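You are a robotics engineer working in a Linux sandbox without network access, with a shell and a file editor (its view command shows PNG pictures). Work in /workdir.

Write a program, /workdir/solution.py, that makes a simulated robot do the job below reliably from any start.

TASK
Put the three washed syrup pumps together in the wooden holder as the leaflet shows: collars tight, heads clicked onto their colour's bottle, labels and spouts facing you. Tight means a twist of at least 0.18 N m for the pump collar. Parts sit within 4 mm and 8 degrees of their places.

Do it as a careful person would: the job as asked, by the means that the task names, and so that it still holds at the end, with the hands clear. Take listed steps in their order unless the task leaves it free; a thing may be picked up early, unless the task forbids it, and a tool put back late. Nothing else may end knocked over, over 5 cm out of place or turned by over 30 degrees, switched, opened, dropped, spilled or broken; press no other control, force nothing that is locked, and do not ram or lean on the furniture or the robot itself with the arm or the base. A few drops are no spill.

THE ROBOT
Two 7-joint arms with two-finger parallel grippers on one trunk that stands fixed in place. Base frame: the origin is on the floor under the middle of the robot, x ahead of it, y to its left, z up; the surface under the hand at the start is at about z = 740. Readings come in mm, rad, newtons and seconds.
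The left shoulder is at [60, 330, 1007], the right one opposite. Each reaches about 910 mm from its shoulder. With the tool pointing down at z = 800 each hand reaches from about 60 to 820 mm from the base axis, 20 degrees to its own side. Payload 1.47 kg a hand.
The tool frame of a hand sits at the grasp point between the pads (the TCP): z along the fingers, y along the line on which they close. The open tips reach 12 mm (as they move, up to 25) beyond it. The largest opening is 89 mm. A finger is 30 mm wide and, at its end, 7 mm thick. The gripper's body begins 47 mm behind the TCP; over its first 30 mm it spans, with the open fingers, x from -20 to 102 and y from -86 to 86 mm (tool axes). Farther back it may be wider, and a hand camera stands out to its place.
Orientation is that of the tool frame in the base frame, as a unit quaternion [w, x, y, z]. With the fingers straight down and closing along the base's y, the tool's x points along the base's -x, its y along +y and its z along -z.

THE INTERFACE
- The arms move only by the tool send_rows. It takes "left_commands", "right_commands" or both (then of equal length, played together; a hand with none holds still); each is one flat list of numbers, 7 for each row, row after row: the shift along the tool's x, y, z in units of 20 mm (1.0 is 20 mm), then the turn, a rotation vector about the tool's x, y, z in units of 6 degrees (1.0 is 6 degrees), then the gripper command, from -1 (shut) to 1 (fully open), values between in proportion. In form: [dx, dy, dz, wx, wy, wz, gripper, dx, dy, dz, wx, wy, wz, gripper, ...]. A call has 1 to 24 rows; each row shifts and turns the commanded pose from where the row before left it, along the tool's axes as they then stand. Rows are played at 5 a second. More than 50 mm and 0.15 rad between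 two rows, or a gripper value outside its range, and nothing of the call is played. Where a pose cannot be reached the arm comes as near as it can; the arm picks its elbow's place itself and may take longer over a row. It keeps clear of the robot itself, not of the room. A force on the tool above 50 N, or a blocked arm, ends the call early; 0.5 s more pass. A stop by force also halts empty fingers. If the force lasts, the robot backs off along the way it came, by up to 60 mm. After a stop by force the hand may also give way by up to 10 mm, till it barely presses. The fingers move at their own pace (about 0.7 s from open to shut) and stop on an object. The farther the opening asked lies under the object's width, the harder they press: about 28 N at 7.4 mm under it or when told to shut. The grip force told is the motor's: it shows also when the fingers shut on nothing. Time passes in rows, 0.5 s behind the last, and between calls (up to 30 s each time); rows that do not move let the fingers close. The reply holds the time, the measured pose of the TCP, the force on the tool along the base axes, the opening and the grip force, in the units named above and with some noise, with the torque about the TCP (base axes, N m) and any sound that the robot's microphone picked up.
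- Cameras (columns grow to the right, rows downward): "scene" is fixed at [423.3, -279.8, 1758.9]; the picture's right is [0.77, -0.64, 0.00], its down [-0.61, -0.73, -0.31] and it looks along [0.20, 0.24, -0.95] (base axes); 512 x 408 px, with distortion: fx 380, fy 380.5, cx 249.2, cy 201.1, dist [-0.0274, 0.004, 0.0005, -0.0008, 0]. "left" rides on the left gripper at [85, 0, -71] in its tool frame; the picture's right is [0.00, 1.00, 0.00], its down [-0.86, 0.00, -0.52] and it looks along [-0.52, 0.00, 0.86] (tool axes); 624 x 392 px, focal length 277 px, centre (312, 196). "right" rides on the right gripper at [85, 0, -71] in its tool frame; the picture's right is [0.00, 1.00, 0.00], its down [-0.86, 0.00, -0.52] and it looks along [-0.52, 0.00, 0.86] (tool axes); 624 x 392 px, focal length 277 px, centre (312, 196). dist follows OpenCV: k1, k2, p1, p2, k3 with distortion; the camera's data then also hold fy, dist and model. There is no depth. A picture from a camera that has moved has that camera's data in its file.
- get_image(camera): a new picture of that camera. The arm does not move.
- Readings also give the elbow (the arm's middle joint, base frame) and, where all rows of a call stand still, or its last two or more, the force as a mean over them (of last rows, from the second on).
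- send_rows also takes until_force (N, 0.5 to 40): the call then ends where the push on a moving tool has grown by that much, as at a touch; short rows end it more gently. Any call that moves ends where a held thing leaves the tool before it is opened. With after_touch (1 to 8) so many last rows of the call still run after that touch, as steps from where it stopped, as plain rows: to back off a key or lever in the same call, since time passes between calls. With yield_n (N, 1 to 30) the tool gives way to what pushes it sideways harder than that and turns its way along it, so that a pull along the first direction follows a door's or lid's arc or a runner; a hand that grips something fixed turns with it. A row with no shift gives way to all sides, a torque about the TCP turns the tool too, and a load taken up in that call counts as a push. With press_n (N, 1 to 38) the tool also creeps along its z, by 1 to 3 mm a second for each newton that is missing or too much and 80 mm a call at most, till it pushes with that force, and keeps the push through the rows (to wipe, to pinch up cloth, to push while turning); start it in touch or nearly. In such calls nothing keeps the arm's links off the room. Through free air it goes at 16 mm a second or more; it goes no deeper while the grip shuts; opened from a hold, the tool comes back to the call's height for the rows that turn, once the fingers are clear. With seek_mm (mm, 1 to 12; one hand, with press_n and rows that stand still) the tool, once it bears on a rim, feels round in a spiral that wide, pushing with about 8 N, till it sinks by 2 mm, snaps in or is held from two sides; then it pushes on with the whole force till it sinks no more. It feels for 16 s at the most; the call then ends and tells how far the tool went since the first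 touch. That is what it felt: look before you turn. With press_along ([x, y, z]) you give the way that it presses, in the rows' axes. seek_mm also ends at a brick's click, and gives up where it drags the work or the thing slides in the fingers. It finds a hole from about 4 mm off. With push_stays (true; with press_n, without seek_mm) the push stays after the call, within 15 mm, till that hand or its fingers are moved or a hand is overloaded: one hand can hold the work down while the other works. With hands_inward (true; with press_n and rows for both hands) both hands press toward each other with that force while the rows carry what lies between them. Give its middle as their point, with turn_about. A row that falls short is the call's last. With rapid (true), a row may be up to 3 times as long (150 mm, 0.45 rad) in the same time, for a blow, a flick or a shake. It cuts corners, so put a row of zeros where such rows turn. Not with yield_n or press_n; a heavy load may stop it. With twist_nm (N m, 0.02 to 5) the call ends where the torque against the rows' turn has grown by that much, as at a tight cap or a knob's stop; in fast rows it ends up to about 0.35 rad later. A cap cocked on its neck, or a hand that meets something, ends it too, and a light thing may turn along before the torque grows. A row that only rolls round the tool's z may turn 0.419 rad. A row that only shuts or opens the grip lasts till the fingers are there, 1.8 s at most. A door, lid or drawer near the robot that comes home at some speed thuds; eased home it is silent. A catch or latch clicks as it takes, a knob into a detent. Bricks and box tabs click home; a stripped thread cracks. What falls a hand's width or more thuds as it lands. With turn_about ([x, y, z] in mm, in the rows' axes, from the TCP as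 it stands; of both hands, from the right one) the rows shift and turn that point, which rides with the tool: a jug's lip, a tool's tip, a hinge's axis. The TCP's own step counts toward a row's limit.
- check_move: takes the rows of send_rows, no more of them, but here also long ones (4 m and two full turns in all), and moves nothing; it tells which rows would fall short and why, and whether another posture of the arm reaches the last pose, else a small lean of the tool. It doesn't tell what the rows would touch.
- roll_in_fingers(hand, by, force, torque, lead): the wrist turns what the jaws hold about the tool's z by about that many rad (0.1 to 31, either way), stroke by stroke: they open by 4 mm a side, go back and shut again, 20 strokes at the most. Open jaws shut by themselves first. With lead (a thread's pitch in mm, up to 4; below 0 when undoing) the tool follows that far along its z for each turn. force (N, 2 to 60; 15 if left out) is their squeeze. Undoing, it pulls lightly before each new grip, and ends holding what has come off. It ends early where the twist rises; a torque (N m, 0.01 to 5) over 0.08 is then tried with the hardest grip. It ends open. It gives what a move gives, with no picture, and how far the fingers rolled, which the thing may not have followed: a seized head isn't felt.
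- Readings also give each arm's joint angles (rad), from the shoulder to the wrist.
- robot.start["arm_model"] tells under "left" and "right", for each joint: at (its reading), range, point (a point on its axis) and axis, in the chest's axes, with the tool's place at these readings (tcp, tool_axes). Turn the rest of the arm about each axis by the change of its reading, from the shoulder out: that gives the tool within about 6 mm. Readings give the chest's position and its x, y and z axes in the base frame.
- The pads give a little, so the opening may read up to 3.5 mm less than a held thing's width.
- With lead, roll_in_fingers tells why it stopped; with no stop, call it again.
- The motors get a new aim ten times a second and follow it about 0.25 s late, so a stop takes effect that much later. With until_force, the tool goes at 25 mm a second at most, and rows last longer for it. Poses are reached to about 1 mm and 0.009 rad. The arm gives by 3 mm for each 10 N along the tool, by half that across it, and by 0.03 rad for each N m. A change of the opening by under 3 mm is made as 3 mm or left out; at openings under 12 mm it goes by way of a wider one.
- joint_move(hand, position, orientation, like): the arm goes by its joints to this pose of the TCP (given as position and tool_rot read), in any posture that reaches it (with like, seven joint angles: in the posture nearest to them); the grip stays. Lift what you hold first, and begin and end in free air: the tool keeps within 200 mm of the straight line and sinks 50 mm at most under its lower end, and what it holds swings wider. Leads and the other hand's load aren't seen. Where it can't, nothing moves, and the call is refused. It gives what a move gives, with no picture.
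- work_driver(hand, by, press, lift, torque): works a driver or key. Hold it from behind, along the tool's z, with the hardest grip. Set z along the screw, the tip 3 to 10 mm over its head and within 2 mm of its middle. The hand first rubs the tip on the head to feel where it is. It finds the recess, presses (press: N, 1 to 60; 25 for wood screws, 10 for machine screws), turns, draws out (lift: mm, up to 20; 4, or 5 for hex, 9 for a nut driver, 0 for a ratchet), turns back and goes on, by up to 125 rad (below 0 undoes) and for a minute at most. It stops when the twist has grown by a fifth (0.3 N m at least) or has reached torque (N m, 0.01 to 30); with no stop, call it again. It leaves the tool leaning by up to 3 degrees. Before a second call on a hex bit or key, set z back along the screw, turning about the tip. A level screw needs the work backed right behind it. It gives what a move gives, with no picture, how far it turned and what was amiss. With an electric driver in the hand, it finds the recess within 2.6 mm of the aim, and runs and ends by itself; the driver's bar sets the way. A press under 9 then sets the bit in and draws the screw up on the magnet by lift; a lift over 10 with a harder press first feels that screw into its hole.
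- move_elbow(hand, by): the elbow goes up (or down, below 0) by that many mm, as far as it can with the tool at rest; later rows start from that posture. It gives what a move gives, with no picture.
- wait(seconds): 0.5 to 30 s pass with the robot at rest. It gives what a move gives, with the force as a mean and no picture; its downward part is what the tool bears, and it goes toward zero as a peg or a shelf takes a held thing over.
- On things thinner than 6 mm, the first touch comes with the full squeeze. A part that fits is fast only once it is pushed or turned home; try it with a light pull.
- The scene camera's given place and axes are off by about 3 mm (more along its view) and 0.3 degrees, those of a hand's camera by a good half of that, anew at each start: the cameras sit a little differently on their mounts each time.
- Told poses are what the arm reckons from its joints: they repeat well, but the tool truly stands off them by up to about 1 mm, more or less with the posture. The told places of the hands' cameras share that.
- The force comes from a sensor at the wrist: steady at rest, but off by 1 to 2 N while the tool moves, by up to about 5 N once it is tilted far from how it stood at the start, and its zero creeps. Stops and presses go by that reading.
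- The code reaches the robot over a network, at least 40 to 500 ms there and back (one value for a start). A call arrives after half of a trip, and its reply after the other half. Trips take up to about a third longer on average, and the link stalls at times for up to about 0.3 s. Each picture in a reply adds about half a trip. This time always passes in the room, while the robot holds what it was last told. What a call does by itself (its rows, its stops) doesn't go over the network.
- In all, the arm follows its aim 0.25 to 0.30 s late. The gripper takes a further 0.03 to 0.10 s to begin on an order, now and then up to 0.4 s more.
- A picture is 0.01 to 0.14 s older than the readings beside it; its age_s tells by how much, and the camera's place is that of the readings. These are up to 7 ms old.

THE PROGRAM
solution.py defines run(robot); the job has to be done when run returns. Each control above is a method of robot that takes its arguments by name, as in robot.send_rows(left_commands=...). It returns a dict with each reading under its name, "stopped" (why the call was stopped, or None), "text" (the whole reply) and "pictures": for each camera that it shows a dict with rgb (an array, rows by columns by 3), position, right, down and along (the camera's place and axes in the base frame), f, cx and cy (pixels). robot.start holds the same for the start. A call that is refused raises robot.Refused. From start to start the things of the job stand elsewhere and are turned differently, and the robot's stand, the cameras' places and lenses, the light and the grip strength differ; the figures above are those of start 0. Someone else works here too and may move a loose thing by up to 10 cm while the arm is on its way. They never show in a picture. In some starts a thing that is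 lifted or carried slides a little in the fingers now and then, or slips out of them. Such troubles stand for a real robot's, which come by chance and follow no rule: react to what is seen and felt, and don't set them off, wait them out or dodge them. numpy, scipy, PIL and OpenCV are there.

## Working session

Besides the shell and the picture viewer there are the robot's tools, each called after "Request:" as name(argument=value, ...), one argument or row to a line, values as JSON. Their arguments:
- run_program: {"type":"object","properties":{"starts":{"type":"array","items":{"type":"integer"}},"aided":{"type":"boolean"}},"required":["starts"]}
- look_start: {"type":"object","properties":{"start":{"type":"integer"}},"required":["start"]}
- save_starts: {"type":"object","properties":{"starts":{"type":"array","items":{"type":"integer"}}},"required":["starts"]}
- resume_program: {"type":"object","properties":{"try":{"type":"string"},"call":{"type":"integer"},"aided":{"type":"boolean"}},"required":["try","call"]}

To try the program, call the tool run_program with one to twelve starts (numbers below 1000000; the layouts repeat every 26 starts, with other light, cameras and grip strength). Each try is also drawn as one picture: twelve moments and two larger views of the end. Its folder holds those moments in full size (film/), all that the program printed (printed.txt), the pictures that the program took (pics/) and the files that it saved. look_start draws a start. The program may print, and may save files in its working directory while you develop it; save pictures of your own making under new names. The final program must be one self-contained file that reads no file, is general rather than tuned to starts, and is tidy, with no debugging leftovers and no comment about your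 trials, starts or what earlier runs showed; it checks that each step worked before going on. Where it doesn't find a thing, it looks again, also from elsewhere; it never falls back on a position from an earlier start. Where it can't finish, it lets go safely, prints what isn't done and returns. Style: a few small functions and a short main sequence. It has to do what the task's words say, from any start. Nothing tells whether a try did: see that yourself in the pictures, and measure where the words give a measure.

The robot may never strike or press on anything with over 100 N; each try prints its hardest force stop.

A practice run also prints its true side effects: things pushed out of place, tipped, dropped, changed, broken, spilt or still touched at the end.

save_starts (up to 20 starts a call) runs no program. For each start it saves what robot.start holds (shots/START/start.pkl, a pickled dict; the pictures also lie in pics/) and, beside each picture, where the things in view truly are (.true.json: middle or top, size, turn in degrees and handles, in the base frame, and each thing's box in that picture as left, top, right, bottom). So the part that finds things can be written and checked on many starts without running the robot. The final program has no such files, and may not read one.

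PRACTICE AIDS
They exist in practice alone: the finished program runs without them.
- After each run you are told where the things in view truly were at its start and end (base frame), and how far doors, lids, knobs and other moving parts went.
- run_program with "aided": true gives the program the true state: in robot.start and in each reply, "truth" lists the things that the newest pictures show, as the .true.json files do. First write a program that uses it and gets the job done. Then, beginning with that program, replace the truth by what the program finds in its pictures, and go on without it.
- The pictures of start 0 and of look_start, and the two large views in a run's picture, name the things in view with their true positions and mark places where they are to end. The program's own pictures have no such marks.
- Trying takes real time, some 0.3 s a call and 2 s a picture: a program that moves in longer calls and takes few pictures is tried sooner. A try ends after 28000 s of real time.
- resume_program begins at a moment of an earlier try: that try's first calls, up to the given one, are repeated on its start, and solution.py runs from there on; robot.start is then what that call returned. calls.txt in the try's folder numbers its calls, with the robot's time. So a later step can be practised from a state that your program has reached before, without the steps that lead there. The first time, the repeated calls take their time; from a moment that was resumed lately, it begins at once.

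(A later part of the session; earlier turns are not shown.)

```bash
cd /workdir && ls && cat build.sh && wc -l src/*.py core.py && cat sol_dev.py && cat inject.json
```

```text
__pycache__
boards.json
build.sh
case0.pkl
core.py
dev.py
dr.sh
ds.py
ev.sh
exp_drop.py
exp_head.py
exp_head2.py
exp_meet.py
exp_res.py
exp_tight.py
exp_unwind.py
geo.py
holders.json
inject.json
lg.sh
lib0.py
montage.py
pics
res.sh
runs
shots
show.py
sol_dev.py
solution.py
src
src_v22
src_v25
src_v27
src_v46
start0
t_dims.py
t_drag.py
t_dropview.py
t_ex.py
t_fallen.py
t_find.py
t_fit.py
t_hand.py
t_pist.py
t_plan.py
t_plan2.py
t_plan3.py
t_plan4.py
t_search.py
t_survey.py
t_thin.py
t_tmp.py
t_top.py
t_why.py
tab.py
truthlay.py
v
#!/bin/bash
cd /workdir; cat src/*.py > core.py
   132 src/a_head.py
    98 src/b_shapes.py
   354 src/c_room.py
   161 src/d_hand.py
   184 src/e_view.py
   125 src/f_find.py
   145 src/f_findb.py
   303 src/g_bench.py
   287 src/h_task.py
  1789 core.py
  3578 total
import sys
sys.path.insert(0,'/workdir')
from dev import run
[]
```

```bash
cd /workdir && cat src/a_head.py src/b_shapes.py src/c_room.py
```

```text
"""Puts three syrup pumps together in their wooden holder, in the order of the leaflet.

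The right hand does all the fitting, with a fresh close look before each grip and each fit. A part that it can't
take from straight above is first carried to a free spot by whichever hand reaches it.
Lengths are in mm and angles in degrees. A part's frame has its origin at the foot of its axis, z up along the
axis and x toward the label or spout.
"""
from contextlib import suppress
from dataclasses import dataclass, field
from itertools import cycle, product

import cv2
import numpy as np
from scipy.ndimage import gaussian_filter1d
from scipy.spatial import ConvexHull
from scipy.spatial.transform import Rotation

TABLE = 740.0
HOLDER_TOP = TABLE + 35.5
POCKET_PITCH = 90.0
COLOURS = ('yellow', 'red', 'green')  # from left to right, as the leaflet shows them
KINDS = ('bottle', 'barrel', 'piston', 'collar', 'head')  # in the order in which they are fitted
HEIGHT = {'bottle': 126, 'barrel': 125, 'piston': 64, 'collar': 27, 'head': 24}
SEAT = {'bottle': TABLE + 4, 'barrel': TABLE + 14, 'piston': TABLE + 109, 'collar': TABLE + 114.5, 'head': TABLE + 161}
SHOULDER = {'left': np.array([60, 330, 1007.0]), 'right': np.array([60, -330, 1007.0])}
WIDE = 89.0
UP = np.array([0, 0, 1.0])


class Trouble(Exception):
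    """A step did not work out; it may be tried again."""


class Short(Trouble):
    """An arm did not get all the way to a pose."""


# ---------------------------------------------------------------- frames

def frame(position=(0, 0, 0), yaw=0.0, pitch=0.0, roll=0.0):
    """A 4 x 4 pose, turned about z, then about its own y, then about its own x."""
    pose = np.eye(4)
    pose[:3, :3] = Rotation.from_euler('ZYX', [yaw, pitch, roll], degrees=True).as_matrix()
    pose[:3, 3] = position
    return pose


def tool_frame(position, yaw, lean=0.0, roll=0.0):
    """A tool pose with the camera toward yaw and the fingers down, swung toward yaw by lean and to its left by roll."""
    return frame(position, yaw) @ nudged((0, 0, 0, roll, -lean, 0)) * [1, -1, -1, 1]


def tool_angles(pose):
    """The yaw, lean and roll of tool_frame."""
    turn = Rotation.from_matrix(pose[:3, :3] * [1, -1, -1])
    yaw = wrap(2 * np.degrees(np.arctan2(*turn.as_quat()[2:])))
    roll, pitch, _ = (Rotation.from_euler('z', -yaw, degrees=True) * turn).as_rotvec(degrees=True)
    return np.array([yaw, -pitch, roll])


def heading(tool):
    """The yaw of a tool pose without roll, even one whose fingers point up."""
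    return np.degrees(np.arctan2(tool[0, 1], -tool[1, 1]))


def nudged(by):
    """A pose from three shifts and a rotation vector."""
    pose = frame(by[:3])
    pose[:3, :3] = Rotation.from_rotvec(by[3:], degrees=True).as_matrix()
    return pose


def shifted(pose, by):
    pose = pose.copy()
    pose[:3, 3] += by
    return pose


def at_height(pose, z):
    return shifted(pose, UP * (z - pose[2, 3]))


def apply(pose, points):
    return np.asarray(points, float) @ pose[:3, :3].T + pose[:3, 3]


def wrap(angle):
    return (angle + 180) % 360 - 180


def yaw_of(pose):
    return np.degrees(np.arctan2(pose[1, 0], pose[0, 0]))


def tilt_of(pose):
    return np.degrees(np.arccos(np.clip(pose[2, 2], -1, 1)))


def is_upright(pose):
    return tilt_of(pose) < 10


def gap(pose, other):
    """The level distance between two poses."""
    return np.hypot(*(pose[:2, 3] - other[:2, 3]))


def outward(side, position):
    """The direction in which a point lies from a shoulder."""
    return np.degrees(np.arctan2(position[1] - SHOULDER[side][1], position[0] - SHOULDER[side][0]))


@dataclass(eq=False)
class Thing:
    kind: str
    pose: np.ndarray
    colour: str = None
    score: float = 0.0
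    lost: bool = False  # its pose can't be trusted
    tried: list = field(default_factory=list)  # the tool poses, in its frame, from which it did not get to its place

    @property
    def middle(self):
        return apply(self.pose, UP * HEIGHT.get(self.kind, 0) / 2)

    @property
    def corners(self):
        return apply(self.pose, np.vstack([solid.corners for solid in SOLIDS[self.kind]]))

    def failures(self, offset):
        """How often the part has been tried with the tool turned about as in this pose."""
        return sum(np.trace(offset[:3, :3].T @ tried[:3, :3]) > 2.8 for tried in self.tried)


# ---------------------------------------------------------------- shapes of the things

def oblong(length, width, z, corner=0.0, y=0.0):
    """A level outline with these half sizes and rounded corners."""
    angles = np.radians(np.arange(5, 360, 10) if corner else np.arange(45, 360, 90))
    way = np.column_stack([np.cos(angles), np.sin(angles)])
    points = np.sign(way) * [length - corner, width - corner] + corner * way + [0, y]
    return np.column_stack([points, np.full(len(points), z)])


def ring(radius, z):
    return oblong(radius, radius, z, radius)


class Solid:
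    """A convex body between two outlines, of which those named in rims show as edges."""

    def __init__(self, low, high, rims=(0, 1)):
        self.ends, self.rims = np.array([low, high]), rims
        self.corners = np.vstack(self.ends)
        self.middle = self.corners.mean(axis=0)
        self.radius = np.linalg.norm(self.corners - self.middle, axis=1).max()
        self.planes = np.unique(ConvexHull(self.corners).equations.round(4), axis=0)

    def edges(self, eye):
        """The lines that may show from this viewpoint, as pairs of points."""
        low, high = self.ends
        facing = np.sum(np.cross(np.roll(low, -1, 0) - low, high - low) * (eye - low), axis=1) > 0
        turning = (facing != np.roll(facing, 1)) | (len(low) == 4)
        return np.concatenate([np.stack([low, high], 1)[turning]] + [loop(self.ends[k]) for k in self.rims])

    def surface_toward(self, way):
        """The point at which a ray from the middle leaves the body."""
        depth, slope = self.planes @ [*self.middle, 1], self.planes[:, :3] @ way
        return self.middle + way / np.max(-slope / depth)

    def hides(self, points, eye):
        depth = points @ self.planes[:, :3].T + self.planes[:, 3] + 0.15
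        slope = (eye - points) @ self.planes[:, :3].T
        crossing = -depth / np.where(slope == 0, 1e-9, slope)
        enters = np.where(slope < 0, crossing, 0).max(axis=1).clip(0)
        leaves = np.where(slope >= 0, crossing, 1).min(axis=1).clip(None, 1)
        return enters < leaves


def loop(outline):
    return np.stack([outline, np.roll(outline, -1, 0)], 1)


def rod(radius, low, high, rims=(0, 1)):
    return Solid(ring(radius, low), ring(radius, high), rims)


def slab(length, width, low, high):
    return Solid(oblong(length, width, low), oblong(length, width, high))


def pipe(radius, start, end):
    way = np.subtract(end, start)
    pose = frame(start, pitch=np.degrees(np.arctan2(way[0], way[2])))
    return Solid(apply(pose, ring(radius, 0)), apply(pose, ring(radius, np.linalg.norm(way))), ())


SOLIDS = {
    'bottle': [Solid(oblong(24.3, 24.3, 3, 7), oblong(24.3, 24.3, 96, 7), (0,)),
               Solid(oblong(24.3, 24.3, 96, 7), oblong(20.7, 20.7, 103, 7), ()), rod(13.4, 103, 126, (1,))],
    'barrel': [rod(3.3, 0, 76, (0,)), Solid(ring(5, 82), ring(10.2, 92), ()), rod(10.2, 92, 116.4, ()), rod(13.7, 116.4, 125.2)],
    'piston': [rod(5.5, 0, 19, ()), rod(6.5, 19, 27.6), rod(4.8, 27.6, 61.6, ()), Solid(ring(4.8, 61.6), ring(3.4, 64), (1,))],
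    'collar': [Solid(ring(17.85, 0.4), ring(17.5, 26.1))],
    'head': [rod(8.7, 0, 12.3, (0,)), rod(12.9, 12.3, 23.7), pipe(3.1, (12, 0, 18.4), (46.5, 0, 17.2)),
             pipe(3, (46.5, 0, 17.2), (46.5, 0, 9))],
    'holder': [slab(37.5, 134.4, 0, 35.5)],
    'stand': [slab(85, 25, 127, 130)] + [Solid(*(oblong(1.5, 25, z) + (x, 0, 0) for z in (3, 127))) for x in (-83.5, 83.5)],
    'rack': [slab(80, 25, 0, 24)],
    'board': [slab(85, 25, 0, 12)],
    'leaflet': [Solid(oblong(110, 235, 0) + (105, 0, 0), oblong(110, 235, 105) + (105, 0, 0)),
                Solid(oblong(100, 220, 100) + (115, 0, 0), oblong(20, 220, 380) + (195, 0, 0))],
}
# Other lines that show: the rims of holes, and the coils of the piston's spring.
MARKS = {'piston': [ring(5.5, z) for z in (4, 7, 10, 13, 16)],
         'bottle': [ring(10.9, 126)], 'barrel': [ring(8.3, 125.2)], 'collar': [ring(5.4, 27.2), ring(15.3, 0.3)],
         'head': [ring(5, 0)], 'holder': [oblong(26, 26, 35.5, y=y) for y in (-POCKET_PITCH, 0, POCKET_PITCH)]}
BORES = {'holder': (), 'bottle': (0,), 'rack': (-50, 0, 50)}  # where solid things have upright holes, along their x


def tip_reach(opening):
    """How far the fingertips stand beyond the TCP; they swing forward as they close."""
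    return np.sqrt(55 ** 2 - (opening / 2 - 9) ** 2) - 30


def finger_solids(opening):
    """Bodies in the tool frame that amply cover the pads and their links."""
    y, tip = opening / 2, tip_reach(opening)
    outlines = [(16, 5.5, tip + 2, y + 4), (17, 10, tip - 40, y + 8.5), (17, 13, tip - 48, y + 12), (17, 22, -62, 42)]
    return [Solid(*(oblong(length, width, z, y=side * middle) for length, width, z, middle in pair))
            for side in (-1, 1) for pair in zip(outlines, outlines[1:])]


# ---------------------------------------------------------------- clearance and reach

# Upright blocks that cover each thing: middle x and y, half length, half width, corner radius, top.
BLOCKS = {
    'bottle': [(0, 0, 25, 25, 6, 103), (0, 0, 14, 14, 14, 126)],
    'barrel': [(0, 0, 14, 14, 14, 125)],
    'piston': [(0, 0, 6, 6, 6, 64)],
    'collar': [(0, 0, 18, 18, 18, 27)],
    'head': [(0, 0, 13, 13, 13, 24), (30, 0, 20, 3.5, 3.5, 21)],
    'holder': [(0, 0, 38, 135, 0, 36), (0, 0, 12, 157, 0, 3)],
    'stand': [(0, 0, 86, 26, 0, 130), (0, 0, 86, 41, 0, 3)],
    'rack': [(0, 0, 80, 25, 0, 24)],
    'board': [(0, 0, 85, 25, 0, 12)] + [(x, 0, 5, 5, 5, 32) for x in (-58, 0, 58)],
    'leaflet': [(121.5, 0, 128.5, 233, 0, 100)] + [(172 + 12 * k, 0, 150 - 12 * k, 216, 0, 140 + 40 * k) for k in range(8)],
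}
TABLE_BLOCK = (0, 0, 0, 2000, 2000, 0, TABLE + 1.5)


def blocks_of(things):
    """Rows of x, y, yaw (rad), half length, half width, corner radius, top."""
    rows = []
    for thing in things:
        if is_upright(thing.pose):
            for x, y, *size, top in BLOCKS[thing.kind]:
                middle = apply(thing.pose, (x, y, top))
                rows.append((*middle[:2], np.radians(yaw_of(thing.pose)), *size, middle[2]))
        else:
            for corners in (apply(thing.pose, solid.corners) for solid in SOLIDS[thing.kind]):
                middle, size, yaw = cv2.minAreaRect(np.float32(corners[:, :2]))
                rows.append((*middle, np.radians(yaw), *np.divide(size, 2), 0, corners[:, 2].max()))
    return np.reshape(rows, (-1, 7))


def distances(points, blocks):
    """From each point to each block; below 0 inside."""
    x, y, yaw, length, width, corner, top = blocks.T
    dx, dy = points[:, :1] - x, points[:, 1:2] - y
    u = np.abs(dx * np.cos(yaw) + dy * np.sin(yaw)) - length + corner
    v = np.abs(dy * np.cos(yaw) - dx * np.sin(yaw)) - width + corner
    beside = np.hypot(np.maximum(u, 0), np.maximum(v, 0)) + np.minimum(np.maximum(u, v), 0) - corner
    above = points[:, 2:] - top
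    return np.hypot(np.maximum(beside, 0), np.maximum(above, 0)) + np.minimum(np.maximum(beside, above), 0)


def room_at(points, things):
    """The least distance of the points from the table and the things."""
    return distances(points, np.vstack([TABLE_BLOCK, blocks_of(things)])).min()


def finger_balls(opening):
    """Balls (x, y, z, radius) in the tool frame that cover the fingers."""
    y, tip = opening / 2, tip_reach(opening)
    one = [(x, y + 3.5, tip - 4, 4) for x in (-11, -4, 4, 11)]
    one += [(x, y + 6.5, tip - back, 7) for x in (-9, 0, 9) for back in (15, 27, 39)]
    one += [(0, y + 9 + 27 * k, (tip - 48) * (1 - k) - 58 * k, 10) for k in (0, 0.33, 0.67, 1)]
    return np.array([(x, s * y, z, r) for x, y, z, r in one for s in (-1, 1)])


BODY_BALLS = np.array(
    [(x, y, -57, 11) for x in (-11, 11) for y in (-44, -22, 0, 22, 44)]
    + [(0, y, -80, 27) for y in (-30, 0, 30)] + [(0, y, z, 36) for y in (-18, 18) for z in (-110, -135)]
    + [(0, 0, z, 42) for z in (-170, -210, -255)] + [(93, 0, -80, 25), (66, 0, -105, 10)]
    + [(-51, y, z, 9) for y in (-11, 0, 11) for z in (-89, -102, -116)] + [(-37, 0, -94, 14), (0, -46, -172, 14)])


def wrist_of(side, pose):
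    """Where the wrist joint stands, and the direction from the tool's axis to it."""
    along, behind = pose[:3, 2], pose[:3, 3] - 247 * pose[:3, 2]
    inward = (SHOULDER[side] - behind) * [1, 1, 0]
    inward -= along * (inward @ along)
    inward /= np.linalg.norm(inward)
    return behind + 76 * inward, inward


def reach_left(side, pose):
    """How much farther the arm could stretch; below 0 where the pose is out of its reach."""
    wrist, inward = wrist_of(side, pose)
    span = np.linalg.norm(wrist - SHOULDER[side])
    if pose[:3, 0] @ inward > np.cos(np.radians(14)) or span < 190:
        return -1.0
    return 646 - span


def wrist_bend(side, pose):
    """The angle between the forearm and the tool. Where it is small, the arm can't turn the tool freely."""
    wrist = wrist_of(side, pose)[0]
    span = np.linalg.norm(wrist - SHOULDER[side])
    dip = np.arccos(min(1, (span ** 2 + 351 ** 2 - 298 ** 2) / (702 * span))) - np.arcsin((wrist - SHOULDER[side])[2] / span)
    return np.degrees(np.arccos(frame(yaw=outward(side, wrist), pitch=np.degrees(dip) + 13)[:3, 0] @ pose[:3, 2]))


def clearance(side, pose, opening, blocks, own):
    """The least room round the hand and wrist. The fingers may come close to what they stand over or are to grip."""
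    fingers = finger_balls(opening)
    points = apply(pose, fingers[:, :3])
    beside = blocks[blocks[:, 6] > np.min(points[:, 2] - fingers[:, 3])]
    room = np.min(distances(points, beside) - fingers[:, 3:], initial=99)
    wrist, inward = wrist_of(side, pose)
    across = np.cross(inward, pose[:3, 2])
    points = np.vstack([apply(pose, BODY_BALLS[:, :3]), wrist + 45 * across, wrist - 45 * across])
    radii = np.append(BODY_BALLS[:, 3], [52, 52])
    to_own = np.min(distances(points, own) - radii[:, None])
    return min(room, np.min(distances(points, blocks) - radii[:, None]), 4 * to_own)


def travel_height(things):
    """The height over which nothing stands in the way."""
    return np.max(blocks_of(thing for thing in things if thing.kind in HEIGHT)[:, 6], initial=TABLE + 139) + 18


# ---------------------------------------------------------------- ways to hold a part

AROUND = np.arange(0, 360, 15)
# Near each part's top: how far down its axis the pads reach, and its width there.
NEAR_TOP = {'bottle': (70, 49), 'barrel': (117, 27), 'piston': (34, 10), 'collar': (4, 35.5), 'head': (4, 26)}
# Near its foot, which leaves the top to the other hand: how far up its axis the pads reach, and its width there.
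NEAR_FOOT = {'bottle': (55, 49), 'barrel': (112, 20.5), 'piston': (30, 13), 'collar': (11, 35.5), 'head': (9.5, 17.5)}
# The same for other places at which a lying part can be shifted.
ELSEWHERE = {'bottle': [(72, 49), (90, 49)], 'barrel': [(45, 6.6), (75, 6.6), (147, 27)], 'piston': [(22, 11), (60, 10), (80, 10)],
             'collar': [(28, 35.5), (46, 35.5)], 'head': []}


def offset_from_above(point, yaw, lean, width):
    """The tool pose whose pads reach down to the given point, with the upright line over it well between them."""
    pose = tool_frame((0, 0, 0), yaw, lean)
    corner = apply(pose, (-11 * np.sign(lean + 1e-6), 0, tip_reach(width) - 4)) - 4 * UP
    inset = np.sign(lean + 1e-6) * np.interp(abs(lean), [0, 40, 60], [11, 0, -3])
    return shifted(pose, point - corner - inset * frame(yaw=yaw)[:3, 0])


def offset_from_side(limit, depth, yaw, lean, width):
    """The tool pose whose pads reach up the axis to a limit, and past the axis by a depth where they lie across it."""
    pose = tool_frame((0, 0, 0), 0, lean)
    corner = apply(pose, (15 * np.sign(lean), 0, tip_reach(width)))
    past = np.interp(abs(lean), [90, 135, 180], [depth, 0, -15])
    limit -= (10 + depth) * max(0, 1 / np.tan(np.radians(min(abs(lean), 90))))
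    return frame(yaw=yaw) @ shifted(pose, (past * np.sign(lean), 0, limit) - corner)


def top_holds(part, leans, for_fitting):
    """Holds with which a part can be stood upright: the tool's pose in the part's frame, the width, and a cost."""
    depth, width = NEAR_TOP[part.kind]
    places = [((0, 0, depth), width, AROUND[::6] if part.kind == 'bottle' else AROUND, 0)]
    if part.kind == 'head':
        places = [((0, 0, depth), width, (off, off + 180), abs(off) / 5) for off in (0, -14, 14, -26, 26)]
    if not for_fitting:
        places += {'bottle': [((0, 0, 108), 27, AROUND, 6)], 'collar': [((0, 0, 15), width, AROUND[::2], 10)],
                   'head': [((0, 0, 13), width, (0, 180, -35, 35, 145, -145), 10), ((35, 0, 9), 6.2, (0, 180), 12),
                            ((18, -6, 3), 62.5, (90,), 25), ((18, 6, 3), 62.5, (-90,), 25)]}.get(part.kind, [])
    return [(offset_from_above(point, yaw, lean, width), width, cost)
            for point, width, yaws, cost in places for yaw, lean in product(yaws, leans) if tilt_of(part.pose) < 50]


def side_holds(part, for_hand_over):
    """The same for a part that has fallen over."""
    places, leans = [NEAR_FOOT[part.kind]], [-90, -110, -135, -150, -165, -180]
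    if not for_hand_over:
        places, leans = places + ELSEWHERE[part.kind], leans + [-70, 70, 90, 110, 135, 155]
    yaws = AROUND[::6] if part.kind == 'bottle' else AROUND + np.degrees(np.arctan2(part.pose[2, 1], part.pose[2, 0]))
    return [(offset_from_side(limit, depth, yaw, lean, width), width, cost)
            for (limit, width), (depth, cost), yaw, lean in product(places, ((9, 0), (6, 3), (3.5, 6)), yaws, leans)]


# ---------------------------------------------------------------- choosing a grip

HANDY = 25  # the cost up to which a part is fitted from where it stands
TOP_HEAVY = ('barrel', 'piston')  # these don't stand on the table


@dataclass
class Grip:
    """A way to hold a part: the tool's pose in the part's frame, and the width between the pads."""
    side: str
    offset: np.ndarray
    width: float
    opening: float
    cost: float = 0.0


class Site:
    """A part among the other things."""

    def __init__(self, part, others):
        stack = [t for t in others if t.kind in HEIGHT and is_upright(t.pose) and gap(t.pose, part.pose) < 8]
        self.part, self.rise = part, travel_height(others) - part.corners[:, 2].min()
        self.blocks = np.vstack([TABLE_BLOCK, blocks_of(t for t in others if t not in stack)])
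        self.own = blocks_of([part, *stack])

    def awkwardness(self, side, pose, opening):
        """What it costs to bring a hand down to a pose here and to lift the part; infinite where that can't be done."""
        yaw, lean, roll = tool_angles(pose)
        askew = abs(wrap(yaw - outward(side, pose[:3, 3])))
        if not -51 < lean < 63 or abs(roll) > 31 or (abs(lean) > 25 and askew > 110 - lean):
            return np.inf
        stretch = min(reach_left(side, pose), reach_left(side, shifted(pose, UP * self.rise)))
        if stretch < 0 or (room := clearance(side, pose, opening, self.blocks, self.own)) < 3:
            return np.inf
        bend = min(wrist_bend(side, shifted(pose, UP * self.rise * share)) for share in (0, 0.5, 1)) if lean > 15 else 90
        tightness = 2 * max(0, 16 - room) + 0.3 * max(0, 30 - stretch) + 0.7 * max(0, 20 - bend)
        return tightness + 0.03 * askew + 0.15 * max(0, askew - 140) + 0.3 * abs(roll)

    def cost_of(self, grip, turn=0):
        return self.awkwardness(grip.side, self.part.pose @ frame(yaw=turn) @ grip.offset, grip.opening)

    def best_turn(self, grip):
        """The least cost of a grip here, and the turn of the part that gives it. Only round parts may be turned."""
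        turns = (0,) if self.part.kind in ('bottle', 'head') else range(0, 360, 20)
        return min((self.cost_of(grip, turn), turn) for turn in turns)

    def grips(self, holds, sides=tuple(SHOULDER)):
        """Those of the holds with which the part can be lifted, the best first. None is tried more than twice."""
        grips = []
        for offset, width, cost in holds:
            slant, failures = 180 - tilt_of(self.part.pose @ offset), self.part.failures(offset)
            for side, (spare, narrow) in product(sides if slant < 63 and failures < 2 else (), ((20, 0), (11, 8))):
                grips.append(Grip(side, offset, width, min(width + spare, WIDE)))
                grips[-1].cost = self.cost_of(grips[-1]) + cost + narrow + 0.3 * slant + 12 * failures
        return sorted((grip for grip in grips if grip.cost < np.inf), key=lambda grip: grip.cost)

    def carrying_grips(self):
        return self.grips(top_holds(self.part, (0, -10, 10, -20, 20, 30, 40, 50, 60), for_fitting=False))

    def shifting_grips(self):
        return self.grips(side_holds(self.part, for_hand_over=False))

    def hand_over_grips(self):
        return self.grips(side_holds(self.part, for_hand_over=True), ['left'])


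def fitting_grip(part, seat, others):
    """The best grip of the right hand that takes a part from where it stands to its seat, or None."""
    holds = top_holds(part, (0, -10, 10, -20, 20, 30) if part.kind in TOP_HEAVY else (0,), for_fitting=True)
    grips, there = Site(part, others).grips(holds, ['right'])[:16], Site(Thing(part.kind, seat), others)
    for grip in grips:
        grip.cost += there.best_turn(grip)[0]
    return min((grip for grip in grips if grip.cost < np.inf), key=lambda grip: grip.cost, default=None)


def taking_grip(kind, giving):
    """The grip with which the right hand takes a part from the left: above the left's pads, and across them."""
    yaw, (depth, width) = heading(giving.offset), NEAR_TOP[kind]
    yaw = 180 * round((yaw - 135) / 180) if kind == 'head' else yaw - 90
    return Grip('right', offset_from_above(UP * max(depth, NEAR_FOOT[kind][0] + 4), yaw, 0, width), width, width + 20)


def free_spots(things, near):
    """Places on the table that the right hand reaches from above, the roomy and near ones first."""
    holder = next(t for t in things if t.kind == 'holder')
    spots = np.array([(x, y, TABLE + 1) for x in range(330, 740, 25) for y in holder.pose[1, 3] + np.arange(-400, 425, 25)])
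    room = distances(spots, blocks_of(things)).min(axis=1)
    usable = (room > 45) & (np.linalg.norm(spots - SHOULDER['right'], axis=1) < 690)
    order = np.argsort(0.1 * np.linalg.norm(spots - near, axis=1)[usable] - np.minimum(room[usable], 95))
    return (spots[usable][order] - UP)[:36:3]


def plan_standing(part, grip, seat, others, later):
    """The cost and pose of a free spot on which a part so held can be stood, to be fitted from there later on."""
    best = (np.inf, None)
    for spot, turn in product(free_spots(later, (part.middle + seat[:3, 3]) / 2), (0, -30, 30, -60, 60, -90, 90)):
        moved = Thing(part.kind, frame(spot, outward(grip.side, spot) + turn - tool_angles(grip.offset)[0]))
        cost = Site(moved, others).cost_of(grip)
        if cost < best[0] and (then := fitting_grip(moved, seat, later)) and cost + then.cost < best[0]:
            best = (cost + then.cost, moved.pose)
            if best[0] < 15:
                break
    return best


def plan_laying(part, grip, others):
    """A pose in which a fallen part so held can be laid down, for the left hand to hand it over from there; or None."""
    tilt, level = tilt_of(part.pose), np.cross(UP, part.pose[:3, 2])
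    flat = nudged((0, 0, 0, *level / np.linalg.norm(level) * ((180 if tilt > 135 else 90) - tilt))) @ part.pose
    for spot, turn in product(free_spots(others, (420, 100, TABLE)), (0, 45, -45, 90, -90, 135, -135, 180)):
        moved = Thing(part.kind, frame(yaw=turn - tool_angles(flat @ grip.offset)[0]) @ flat)
        moved.pose = shifted(moved.pose, spot - (*moved.middle[:2], moved.corners[:, 2].min()))
        site = Site(moved, others)
        if site.cost_of(grip) < HANDY and distances(moved.corners, blocks_of(others)).min() > 15:
            if any(then.cost < HANDY for then in site.hand_over_grips()):
                return moved.pose
    return None


def plan_relay(part, seat, others, later):
    """A grip for a part, if there is one, and the pose in which to set it down; None where it is to be handed over."""
    site = Site(part, others)
    for grip in site.carrying_grips()[:40:4] if part.kind not in TOP_HEAVY else []:
        cost, pose = plan_standing(part, grip, seat, others, later)
        if cost < HANDY:
            return grip, pose
    if not is_upright(part.pose):
        handing, shifting = site.hand_over_grips(), site.shifting_grips()
        if handing and handing[0].cost < shifting[0].cost + 20:
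            return handing[0], None
        for grip in shifting[:20:4]:
            if (pose := plan_laying(part, grip, others)) is not None:
                return grip, pose
    return None, None


def rolling_axis(part):
    """The axis of a round part that lies on its side; zero for any other."""
    return part.pose[:3, 2] * (part.kind in (*TOP_HEAVY, 'collar') and 45 < tilt_of(part.pose) < 135)


def drag_shifts(part, others):
    """The level shifts along which a part is free to slide; first those that leave the most room for a hand.

    A round part soon rolls out from under the fingers, so it goes across its axis only at every other try.
    """
    blocks, axis, shifts = blocks_of(others), rolling_axis(part), []
    points = np.vstack([part.corners[::6], (part.corners[::6] + part.middle) / 2])
    bearing = (distances(points * [1, 1, 0], blocks).min(axis=0) < -5) & (blocks[:, 6] < points[:, 2].max())
    in_way = blocks[(blocks[:, 6] > points[:, 2].min() + 4) & ~bearing]
    at_start = np.minimum(distances(points, in_way).min(axis=0), 2) - 1.5
    for yaw in AROUND + np.degrees(np.arctan2(axis[1], axis[0])):
        for shift in np.outer(np.arange(20, 230, 15), frame(yaw=yaw)[:3, 0]):
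            if (distances(points + shift, in_way).min(axis=0) < at_start).any():
                break
            middle = np.array([*(part.middle + shift)[:2], TABLE])
            cramped = np.max(25 + 0.45 * np.minimum(blocks[:, 6] - TABLE, 140) - distances(middle[None], blocks))
            far = min(np.linalg.norm(middle - shoulder) for shoulder in SHOULDER.values()) - 720
            rolling = np.linalg.norm(np.cross(shift, axis)) * (0.1 if len(part.tried) % 2 else 1)
            shifts.append((max(0, cramped, far, 330 - middle[0]) + 0.03 * np.linalg.norm(shift) + rolling, shift))
    return [shift for _, shift in sorted(shifts, key=lambda pair: pair[0])]


def touches(part):
    """Poses in which shut fingers bear on a part, and a cost: with their lowest corner, or with their tips across a round part."""
    axis, solids, up = rolling_axis(part), SOLIDS[part.kind], part.pose[2, :3]
    tops = [solid.surface_toward(up) for solid in solids]
    tops = [apply(part.pose, top) for top in tops if not any(solid.hides(top[None], top + 200 * up)[0] for solid in solids)]
    for top, yaw, lean, roll in product(tops, AROUND[::2], (0, -15, 15, -30, 30, 45), (0, -25, 25)):
        pose = tool_frame(top, yaw, lean, roll)
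        corner = np.sign(pose[2, :2].round(3)) * (13, 5)
        for x in (0, -11, 11) if axis.any() and abs(axis @ pose[:3, 0]) < 0.35 else corner[:1]:
            cost = 0.2 * abs(lean) + 0.3 * abs(x) + 0.3 * np.linalg.norm(top - part.middle)
            yield pose @ frame((x, corner[1], -tip_reach(0))), cost


def plan_dragging(part, others):
    """A hand, the pose in which its shut fingertips bear on a part, and the shift that drags the part into the open."""
    site, choices = Site(part, others), []
    for (pose, cost), side in product(touches(part), SHOULDER):
        if (cost := cost + site.awkwardness(side, pose, 0)) < np.inf:
            choices.append((cost + 12 * part.failures(np.linalg.inv(part.pose) @ pose), side, pose))
    choices.sort(key=lambda choice: choice[0])
    for shift, (_, side, pose) in product(drag_shifts(part, others)[:60], choices[:40]):
        if is_upright(part.pose):  # pressed behind its middle, it slides rather than tips
            pose = shifted(pose, -7 * shift / np.linalg.norm(shift))
        if all(site.awkwardness(side, shifted(pose, share * shift), 0) < np.inf for share in np.linspace(1, 0, 11)):
            return side, pose, shift
    raise Trouble(f'there is no way to take the {part.kind}')
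```

```bash
cd /workdir && cat src/d_hand.py src/e_view.py
```

```text
# ---------------------------------------------------------------- moving a hand

USUAL_POSTURE = [0, 0, 0, 1.8, 0, 1.3, 0]


def hub(side, yaw):
    """A place in this direction from the shoulder at which the arm can turn its tool freely."""
    return SHOULDER[side] + 400 * frame(yaw=yaw)[:3, 0]


def line(side, start, end, step=40.0):
    """Poses from start to end, a row apart. The wrist turns the way round that keeps it off its stop."""
    ends = []
    for pose in (start, end):
        yaw, lean, roll = tool_angles(pose)
        ahead = outward(side, pose[:3, 3])
        ends.append(np.array([*pose[:3, 3], ahead + wrap(yaw - ahead), lean, roll]))
    if abs(wrap(ends[1][3] - ends[0][3])) < 10:
        ends[1][3] = ends[0][3] + wrap(ends[1][3] - ends[0][3])
    change = ends[1] - ends[0]
    count = int(max(np.linalg.norm(change[:3]) / step, np.linalg.norm(change[3:]) / 7)) + 1
    return [tool_frame(p[:3], *p[3:]) for p in np.linspace(*ends, count + 1)[1:]]


class Hand:
    def __init__(self, robot, side):
        self.robot, self.side, self.reply = robot, side, robot.start
        self.asked, self.mount_error = WIDE, np.eye(4)
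        self.part = self.grip = self.origin = None

    def reading(self, name):
        return self.reply[f'{self.side}_{name}']

    @property
    def pose(self):
        pose = frame(self.reading('position'))
        pose[:3, :3] = Rotation.from_quat(np.roll(self.reading('tool_rot'), -1)).as_matrix()
        return pose

    @property
    def wound_up(self):
        return max(abs(self.reading('joint angles')[k]) for k in (0, 4)) > 2.2

    def play(self, poses, **options):
        """Goes through the poses, and tells whether it got to the last without being stopped."""
        steps = [np.linalg.inv(a) @ b for a, b in zip([self.pose] + poses, poses)]
        rows = [[*s[:3, 3] / 20, *Rotation.from_matrix(s[:3, :3]).as_rotvec(degrees=True) / 6, 2 * self.asked / WIDE - 1]
                for s in steps]
        for first in range(0, len(rows), 24):
            commands = {f'{self.side}_commands': np.ravel(rows[first:first + 24]).tolist()}
            self.reply = self.robot.send_rows(**commands, **options)
            self.follow_part()
            if self.reply['stopped']:
                return False
        return True

    def follow_part(self):
        if self.part:
            self.part.pose = self.pose @ np.linalg.inv(self.grip.offset)
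            if self.reading('opening') < self.grip.width - 5:
                part, self.part = self.part, None
                part.lost = True
                raise Trouble(f'the {part.kind} slipped out of the fingers')

    def move(self, *poses, within=3.0):
        """Goes through free air, and corrects the last pose till it is within so many mm."""
        path = [pose for start, end in zip([self.pose, *poses], poses) for pose in line(self.side, start, end)]
        for _ in range(4):
            if not self.play(path + [poses[-1]]):
                raise Trouble(f'the {self.side} hand was stopped: {self.reply["stopped"]}')
            miss = np.linalg.norm(apply(self.pose, (0, 0, 40)) - apply(poses[-1], (0, 0, 40)))
            if miss < within:
                return
            path = line(self.side, self.pose, poses[-1])
        if miss > 3:
            raise Short(f'the {self.side} hand fell short by {miss:.0f} mm')

    def feel(self, pose, force=5.0, step=3.0):
        """Goes slowly to a pose or to a touch, and tells by how many mm it stayed short of that pose."""
        way = (pose - self.pose)[:3, 3]
        self.play(line(self.side, self.pose, pose, step), until_force=force)
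        return (pose - self.pose)[:3, 3] @ way / np.linalg.norm(way)

    def descend(self, pose):
        """Goes down among the things, ready to stop at a touch."""
        if self.pose[2, 3] > pose[2, 3] + 5 and self.feel(pose, force=8, step=10) > 4:
            raise Trouble(f'the {self.side} hand met something on its way down')

    def stroke(self, shift):
        """Goes by a level shift while it bears on a thing, and tells how far it got before it dropped off or was held up."""
        start, down, gone = self.pose, (-self.pose[2, :3]).tolist(), 0 * shift
        for share in np.linspace(0, 1, int(np.linalg.norm(shift) / 12) + 2):
            goal = at_height(shifted(start, share * shift), self.pose[2, 3])
            self.play(line(self.side, self.pose, goal, 4) + [goal], press_n=6, press_along=down)
            if self.pose[2, 3] < start[2, 3] - 3 or np.hypot(*self.reading('wrist_force')[:2]) > 14:
                break
            gone = share * shift
        return gone

    def rise(self, by):
        """Goes up; along the axis of a held part, if that leans as in a hole."""
        way = self.part.pose[:3, 2] if self.part and tilt_of(self.part.pose) < 50 else UP
        self.play(line(self.side, self.pose, shifted(self.pose, way * by), 15))

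    def open_to(self, opening):
        self.asked = min(opening, WIDE)
        self.play([self.pose])

    def close_on(self, part, grip):
        """Feels its way to the grip, which stands open a little short of the part, and shuts it."""
        self.grip, goal = grip, part.pose @ grip.offset
        if self.feel(goal, step=5) > 3:
            raise Trouble(f'the fingers met something on their way to the {part.kind}')
        self.open_to(0)
        if abs(self.reading('opening') - grip.width) > 4:
            raise Trouble(f'the fingers missed the {part.kind}')
        self.part, self.origin = part, part.pose
        part.pose = shifted(part.pose, goal[:3, 1] * (goal[:3, 1] @ (self.pose - goal)[:3, 3]))
        grip.offset = np.linalg.inv(part.pose) @ self.pose

    def let_go(self):
        self.part = None
        self.open_to(self.grip.opening)

    def roll(self, by, torque, lead):
        """Screws what stands between the fingers by so many rad or up to the torque, and tells how far."""
        self.reply = self.robot.roll_in_fingers(hand=self.side, by=by, force=15, torque=torque, lead=lead)
        self.asked = self.reading('opening')
        return abs(self.reply['fingers rolled'])

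    def swing_to(self, pose, **options):
        """Goes to a pose by the joints, and tells whether the arm found a way."""
        position, orientation = pose[:3, 3].tolist(), np.roll(Rotation.from_matrix(pose[:3, :3]).as_quat(), 1).tolist()
        try:
            self.reply = self.robot.joint_move(hand=self.side, position=position, orientation=orientation, **options)
        except self.robot.Refused:
            return False
        self.follow_part()
        return True

    def unwind(self, pose):
        """Takes the usual posture at a pose, or else nearby. A wrist that has turned over gets there with the tool swung out."""
        ahead = outward(self.side, self.pose[:3, 3])
        down, out = (tool_frame(hub(self.side, ahead) + UP * 130, ahead, lean) for lean in (0, 70))
        if not self.swing_to(pose, like=USUAL_POSTURE) and not self.swing_to(down, like=USUAL_POSTURE):
            self.swing_to(out)
            self.swing_to(out, like=USUAL_POSTURE)
            self.swing_to(down, like=USUAL_POSTURE)

    def look(self):
        picture = self.robot.get_image(camera=self.side)['pictures'][self.side]
        return View(picture, self.pose, self.reading('opening'), self.mount_error)

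    def lowest(self, pose):
        """The height of the lowest point of the hand, or of what it holds, with the tool at this pose."""
        points = apply(pose, [*product((-15, 15), (-50, 50), (25,)), *product((-90, 90), (-90, 90), (-250,)), (112, 0, -60)])
        if self.part:
            points = np.vstack([points, Thing(self.part.kind, pose @ np.linalg.inv(self.grip.offset)).corners])
        return points[:, 2].min()


# ---------------------------------------------------------------- pictures

# Each tone's span of hue, saturation and brightness, the table's brightness being 1.
TONES = {
    'red': ((-12, 8), (0.25, 1), (0.3, 9)), 'brown': ((8, 25), (0.22, 1), (0.12, 1.3)), 'wood': ((25, 38), (0.28, 1), (0.25, 9)),
    'yellow': ((38, 58), (0.3, 1), (0.35, 9)), 'green': ((100, 165), (0.17, 1), (0.25, 9)),
    'table': ((-180, 180), (0, 0.15), (0.65, 1.3)), 'grey': ((-180, 180), (0, 0.2), (0.3, 1.4)),
    'black': ((-180, 180), (0, 0.25), (0, 0.6)), 'white': ((-180, 180), (0, 0.14), (1.3, 9)),
}


def bodies_of(things):
    return [(thing.pose, solid) for thing in things for solid in SOLIDS[thing.kind]]


class View:
    """A picture from a hand's camera, with its colours told as multiples of the table's grey."""

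    def __init__(self, picture, tool, opening, mount_error):
        self.focal, self.centre = picture['f'], np.array([picture['cx'], picture['cy']]) - 0.5
        self.camera = np.eye(4)
        self.camera[:3] = np.column_stack([picture[name] for name in ('right', 'down', 'along', 'position')])
        self.camera = self.camera @ mount_error
        self.tool, self.fingers = tool, [(tool, solid) for solid in finger_solids(opening)]
        self.rgb = cv2.GaussianBlur(np.asarray(picture['rgb'], np.float32), (0, 0), 0.6)
        top = self.rgb.max(axis=2)
        greyish = (self.clear_of([]) > 0) & (np.ptp(self.rgb, axis=2) < 0.3 * top) & (top > 50)
        self.rgb /= np.median(self.rgb[greyish], axis=0)
        self.hsv = cv2.cvtColor(self.rgb, cv2.COLOR_RGB2HSV)
        self.hsv[..., 0] = wrap(self.hsv[..., 0])
        self.changes = None

    @property
    def eye(self):
        return self.camera[:3, 3]

    def project(self, points, nudge=np.eye(4)):
        back = np.linalg.inv(self.camera @ nudge).astype(points.dtype)
        local = points @ back[:3, :3].T + back[:3, 3]
        return self.centre + self.focal * local[..., :2] / np.maximum(local[..., 2:], 1)

    def shows(self, pixels, margin=3):
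        return np.all(np.abs(pixels - self.centre) < self.centre - margin, axis=-1)

    def tone(self, name):
        if name == 'shaded':
            return self.shading()
        low, high = np.array(TONES[name], float).T
        return np.float32(cv2.inRange(self.hsv, low, high) > 0)

    def shading(self):
        """Toward 1 where a thin grey thing stands out: by its shading on the grey table, or as dark on white."""
        grey, value = cv2.erode(self.tone('grey'), np.ones((3, 3))), np.ascontiguousarray(self.hsv[..., 2])
        around = cv2.GaussianBlur(value * grey, (0, 0), 6) / (cv2.GaussianBlur(grey, (0, 0), 6) + 1e-3)
        unlike = grey * np.minimum(np.abs(value / (around + 1e-3) - 1), 0.12)
        on_white = cv2.morphologyEx(self.tone('white'), cv2.MORPH_CLOSE, np.ones((25, 25))) * self.tone('grey')
        return np.clip(cv2.GaussianBlur(unlike, (0, 0), 1.5) / 0.05 - 0.3, on_white, 1)

    def compare(self, earlier, gone):
        """Notes where the picture differs from an earlier one from the same place; unknown where things are gone."""
        marks = np.array([(self.eye[0] + x, self.eye[1] + y, TABLE) for x, y in product((-150, 150), repeat=2)])
        warp = cv2.getPerspectiveTransform(np.float32(earlier.project(marks)), np.float32(self.project(marks)))
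        new, old = (np.log(view.rgb.mean(axis=2) + 0.05) for view in (self, earlier))
        old = cv2.warpPerspective(old, warp, old.shape[::-1], borderMode=cv2.BORDER_REPLICATE)
        old += cv2.GaussianBlur(np.clip(new - old, -0.06, 0.06), (0, 0), 15)
        beyond = np.maximum(new - cv2.dilate(old, np.ones((3, 3))), cv2.erode(old, np.ones((3, 3))) - new)
        changes = cv2.morphologyEx(np.clip(beyond / 0.05 - 0.3, 0, 1), cv2.MORPH_CLOSE, np.ones((3, 3)))
        self.changes = np.where(self.clear_of(gone), changes, np.float32(np.nan))

    def clear_of(self, things):
        """1 at the pixels that show neither the fingers nor these things."""
        clear = np.ones(self.rgb.shape[:2], np.float32)
        for pose, solid in self.fingers + bodies_of(things):
            cv2.fillConvexPoly(clear, cv2.convexHull(np.int32(self.project(apply(pose, solid.corners)))), 0)
        return cv2.erode(clear, np.ones((5, 5)))

    def sees(self, points, bodies):
        """Which of the points lie in the picture with nothing in front of them."""
        seen = self.shows(self.project(points))
        sight = points.mean(axis=0) - self.eye
        for pose, solid in self.fingers + bodies:
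            middle = apply(pose, solid.middle) - self.eye
            aside = np.linalg.norm(middle - sight * np.clip(middle @ sight / (sight @ sight), 0, 1))
            if seen.any() and aside < solid.radius + np.linalg.norm(np.ptp(points, axis=0)) / 2:
                back = np.linalg.inv(pose)
                seen[seen] = ~solid.hides(apply(back, points[seen]), apply(back, self.eye))
        return seen


def sample(image, pixels):
    pixels = np.float32(np.clip(pixels, -9, 9999))
    return cv2.remap(image, pixels[..., 0], pixels[..., 1], cv2.INTER_LINEAR)


# ---------------------------------------------------------------- fitting a shape to the edges in pictures

REACH = np.arange(-20, 20.25, 0.5)  # the pixels across an expected edge at which the real one is sought


def visible_edges(thing, view, bodies):
    """Points on the thing's edges as the view should show them, their directions in the picture, and their lengths."""
    eye = apply(np.linalg.inv(thing.pose), view.eye)
    lines = [solid.edges(eye) for solid in SOLIDS[thing.kind]] + [loop(mark) for mark in MARKS.get(thing.kind, [])]
    lines = apply(thing.pose, np.concatenate(lines))
    spans = np.diff(view.project(lines), axis=1)[:, 0]
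    lengths = np.linalg.norm(spans, axis=1) + 1e-6
    counts = np.ceil(np.minimum(lengths, 600) / 4).astype(int)
    index = np.repeat(np.arange(len(lines)), counts)
    share = np.concatenate([(np.arange(n) + 0.5) / n for n in counts])[:, None]
    points = lines[index, 0] * (1 - share) + lines[index, 1] * share
    seen = view.sees(points, bodies + bodies_of([thing]))
    index = index[seen]
    return points[seen], spans[index] / lengths[index, None], np.minimum(lengths / counts, 4)[index]


def edge_evidence(thing, view, bodies, pivot):
    """For each edge point: the contrast met across it, how it shifts with the thing and the camera, and its length."""
    points, along, lengths = visible_edges(thing, view, bodies)
    if len(points) < 8:
        return None
    pixels, across = view.project(points), along[:, ::-1] * [1, -1]
    scan = pixels[:, None] + REACH[:, None] * across[:, None]
    colours = sum(sample(view.rgb, scan + side * along[:, None]) for side in (-1.2, 0, 1.2)) / 3
    contrast = np.linalg.norm(np.gradient(colours, 0.5, axis=1), axis=2) * view.shows(scan, 1)
    contrast = gaussian_filter1d(contrast, 1, axis=1) / np.sqrt(colours.max(axis=2).mean(axis=1, keepdims=True) + 0.05)
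    steps = [nudged(by) for by in 0.1 * np.eye(6)]
    moved = [view.project(apply(pivot @ step @ np.linalg.inv(pivot), points)) for step in steps]
    moved += [view.project(points, step) for step in steps]
    return contrast, np.einsum('kij,ij->ik', np.array(moved) - pixels, across) / 0.1, lengths


def best_guess(contrast, shifts, lengths):
    """Tries many changes of pose, ever closer round the best, for the one that lays the most edge on contrast."""
    table, rows = np.minimum(contrast, 0.15) * lengths[:, None], np.arange(len(lengths))[:, None]
    dice, best = np.random.default_rng(0).normal(size=(400, shifts.shape[1])), np.zeros(shifts.shape[1])
    dice[0] = 0
    for scale, blur in ((1, 3), (0.5, 2), (0.25, 1)):
        tries = best + scale * dice
        columns = np.clip(np.round((shifts @ tries.T - REACH[0]) / 0.5), 0, len(REACH) - 1).astype(int)
        sums = gaussian_filter1d(table, blur, axis=1)[rows, columns].sum(axis=0)
        best = tries[np.argmax(sums * (1 - 0.01 * np.sum(tries ** 2, axis=1)))]
    return best


def nearest_edges(contrast, expected):
    """Where the clearest edge near each expected place lies, and how clear it is."""
    before, middle, after = contrast[:, :-2], contrast[:, 1:-1], contrast[:, 2:]
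    peaks = np.where((middle > before) & (middle >= after), middle, 0)
    columns = np.argmax(np.sqrt(peaks) * np.exp(-((REACH[1:-1] - expected[:, None]) / 2.5) ** 2), axis=1)
    a, b, c = (side[np.arange(len(columns)), columns] for side in (before, middle, after))
    return REACH[columns + 1] + 0.25 * (a - c) / np.minimum(a - 2 * b + c, -1e-6), b


def fit(thing, views, others, spread, pivot=None, camera_spread=np.zeros(6)):
    """Moves a thing onto its edges in the views, and scores it by the share of them that were found.

    spread tells how far it may be off along and about the axes of pivot: by default level ones through its middle.
    With camera_spread the views' camera is corrected too, and that correction is returned.
    """
    if pivot is None:
        pivot = frame(thing.middle)
    spreads, bodies = np.append(spread, camera_spread), bodies_of(others)
    start, so_far, correction, thing.score = thing.pose, np.zeros(12), np.eye(4), 0.0
    for round_ in range(3):
        evidence = [found for found in (edge_evidence(thing, view, bodies, pivot) for view in views) if found]
        if not evidence:
            break
        contrast, shifts, lengths = (np.concatenate(part) for part in zip(*evidence))
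        shifts = shifts * spreads
        change = np.zeros(12) if round_ else best_guess(contrast, shifts, lengths)
        for _ in range(4):
            places, clearness = nearest_edges(contrast, shifts @ change)
            misses = places - shifts @ change
            weights = 0.5 * lengths * np.clip(clearness / 0.06 - 0.25, 0, 1) / (1 + (misses / 0.7) ** 2) ** 2
            change = np.linalg.solve(shifts.T * weights @ shifts + np.eye(12), shifts.T * weights @ places - so_far)
        so_far += change
        thing.pose = pivot @ nudged((so_far * spreads)[:6]) @ np.linalg.inv(pivot) @ start
        thing.score = lengths @ ((np.abs(misses) < 1) & (clearness > 0.035)) / (lengths.sum() + 15)
        for view in views:
            view.camera = view.camera @ nudged((change * spreads)[6:])
        correction = correction @ nudged((change * spreads)[6:])
    return correction
```

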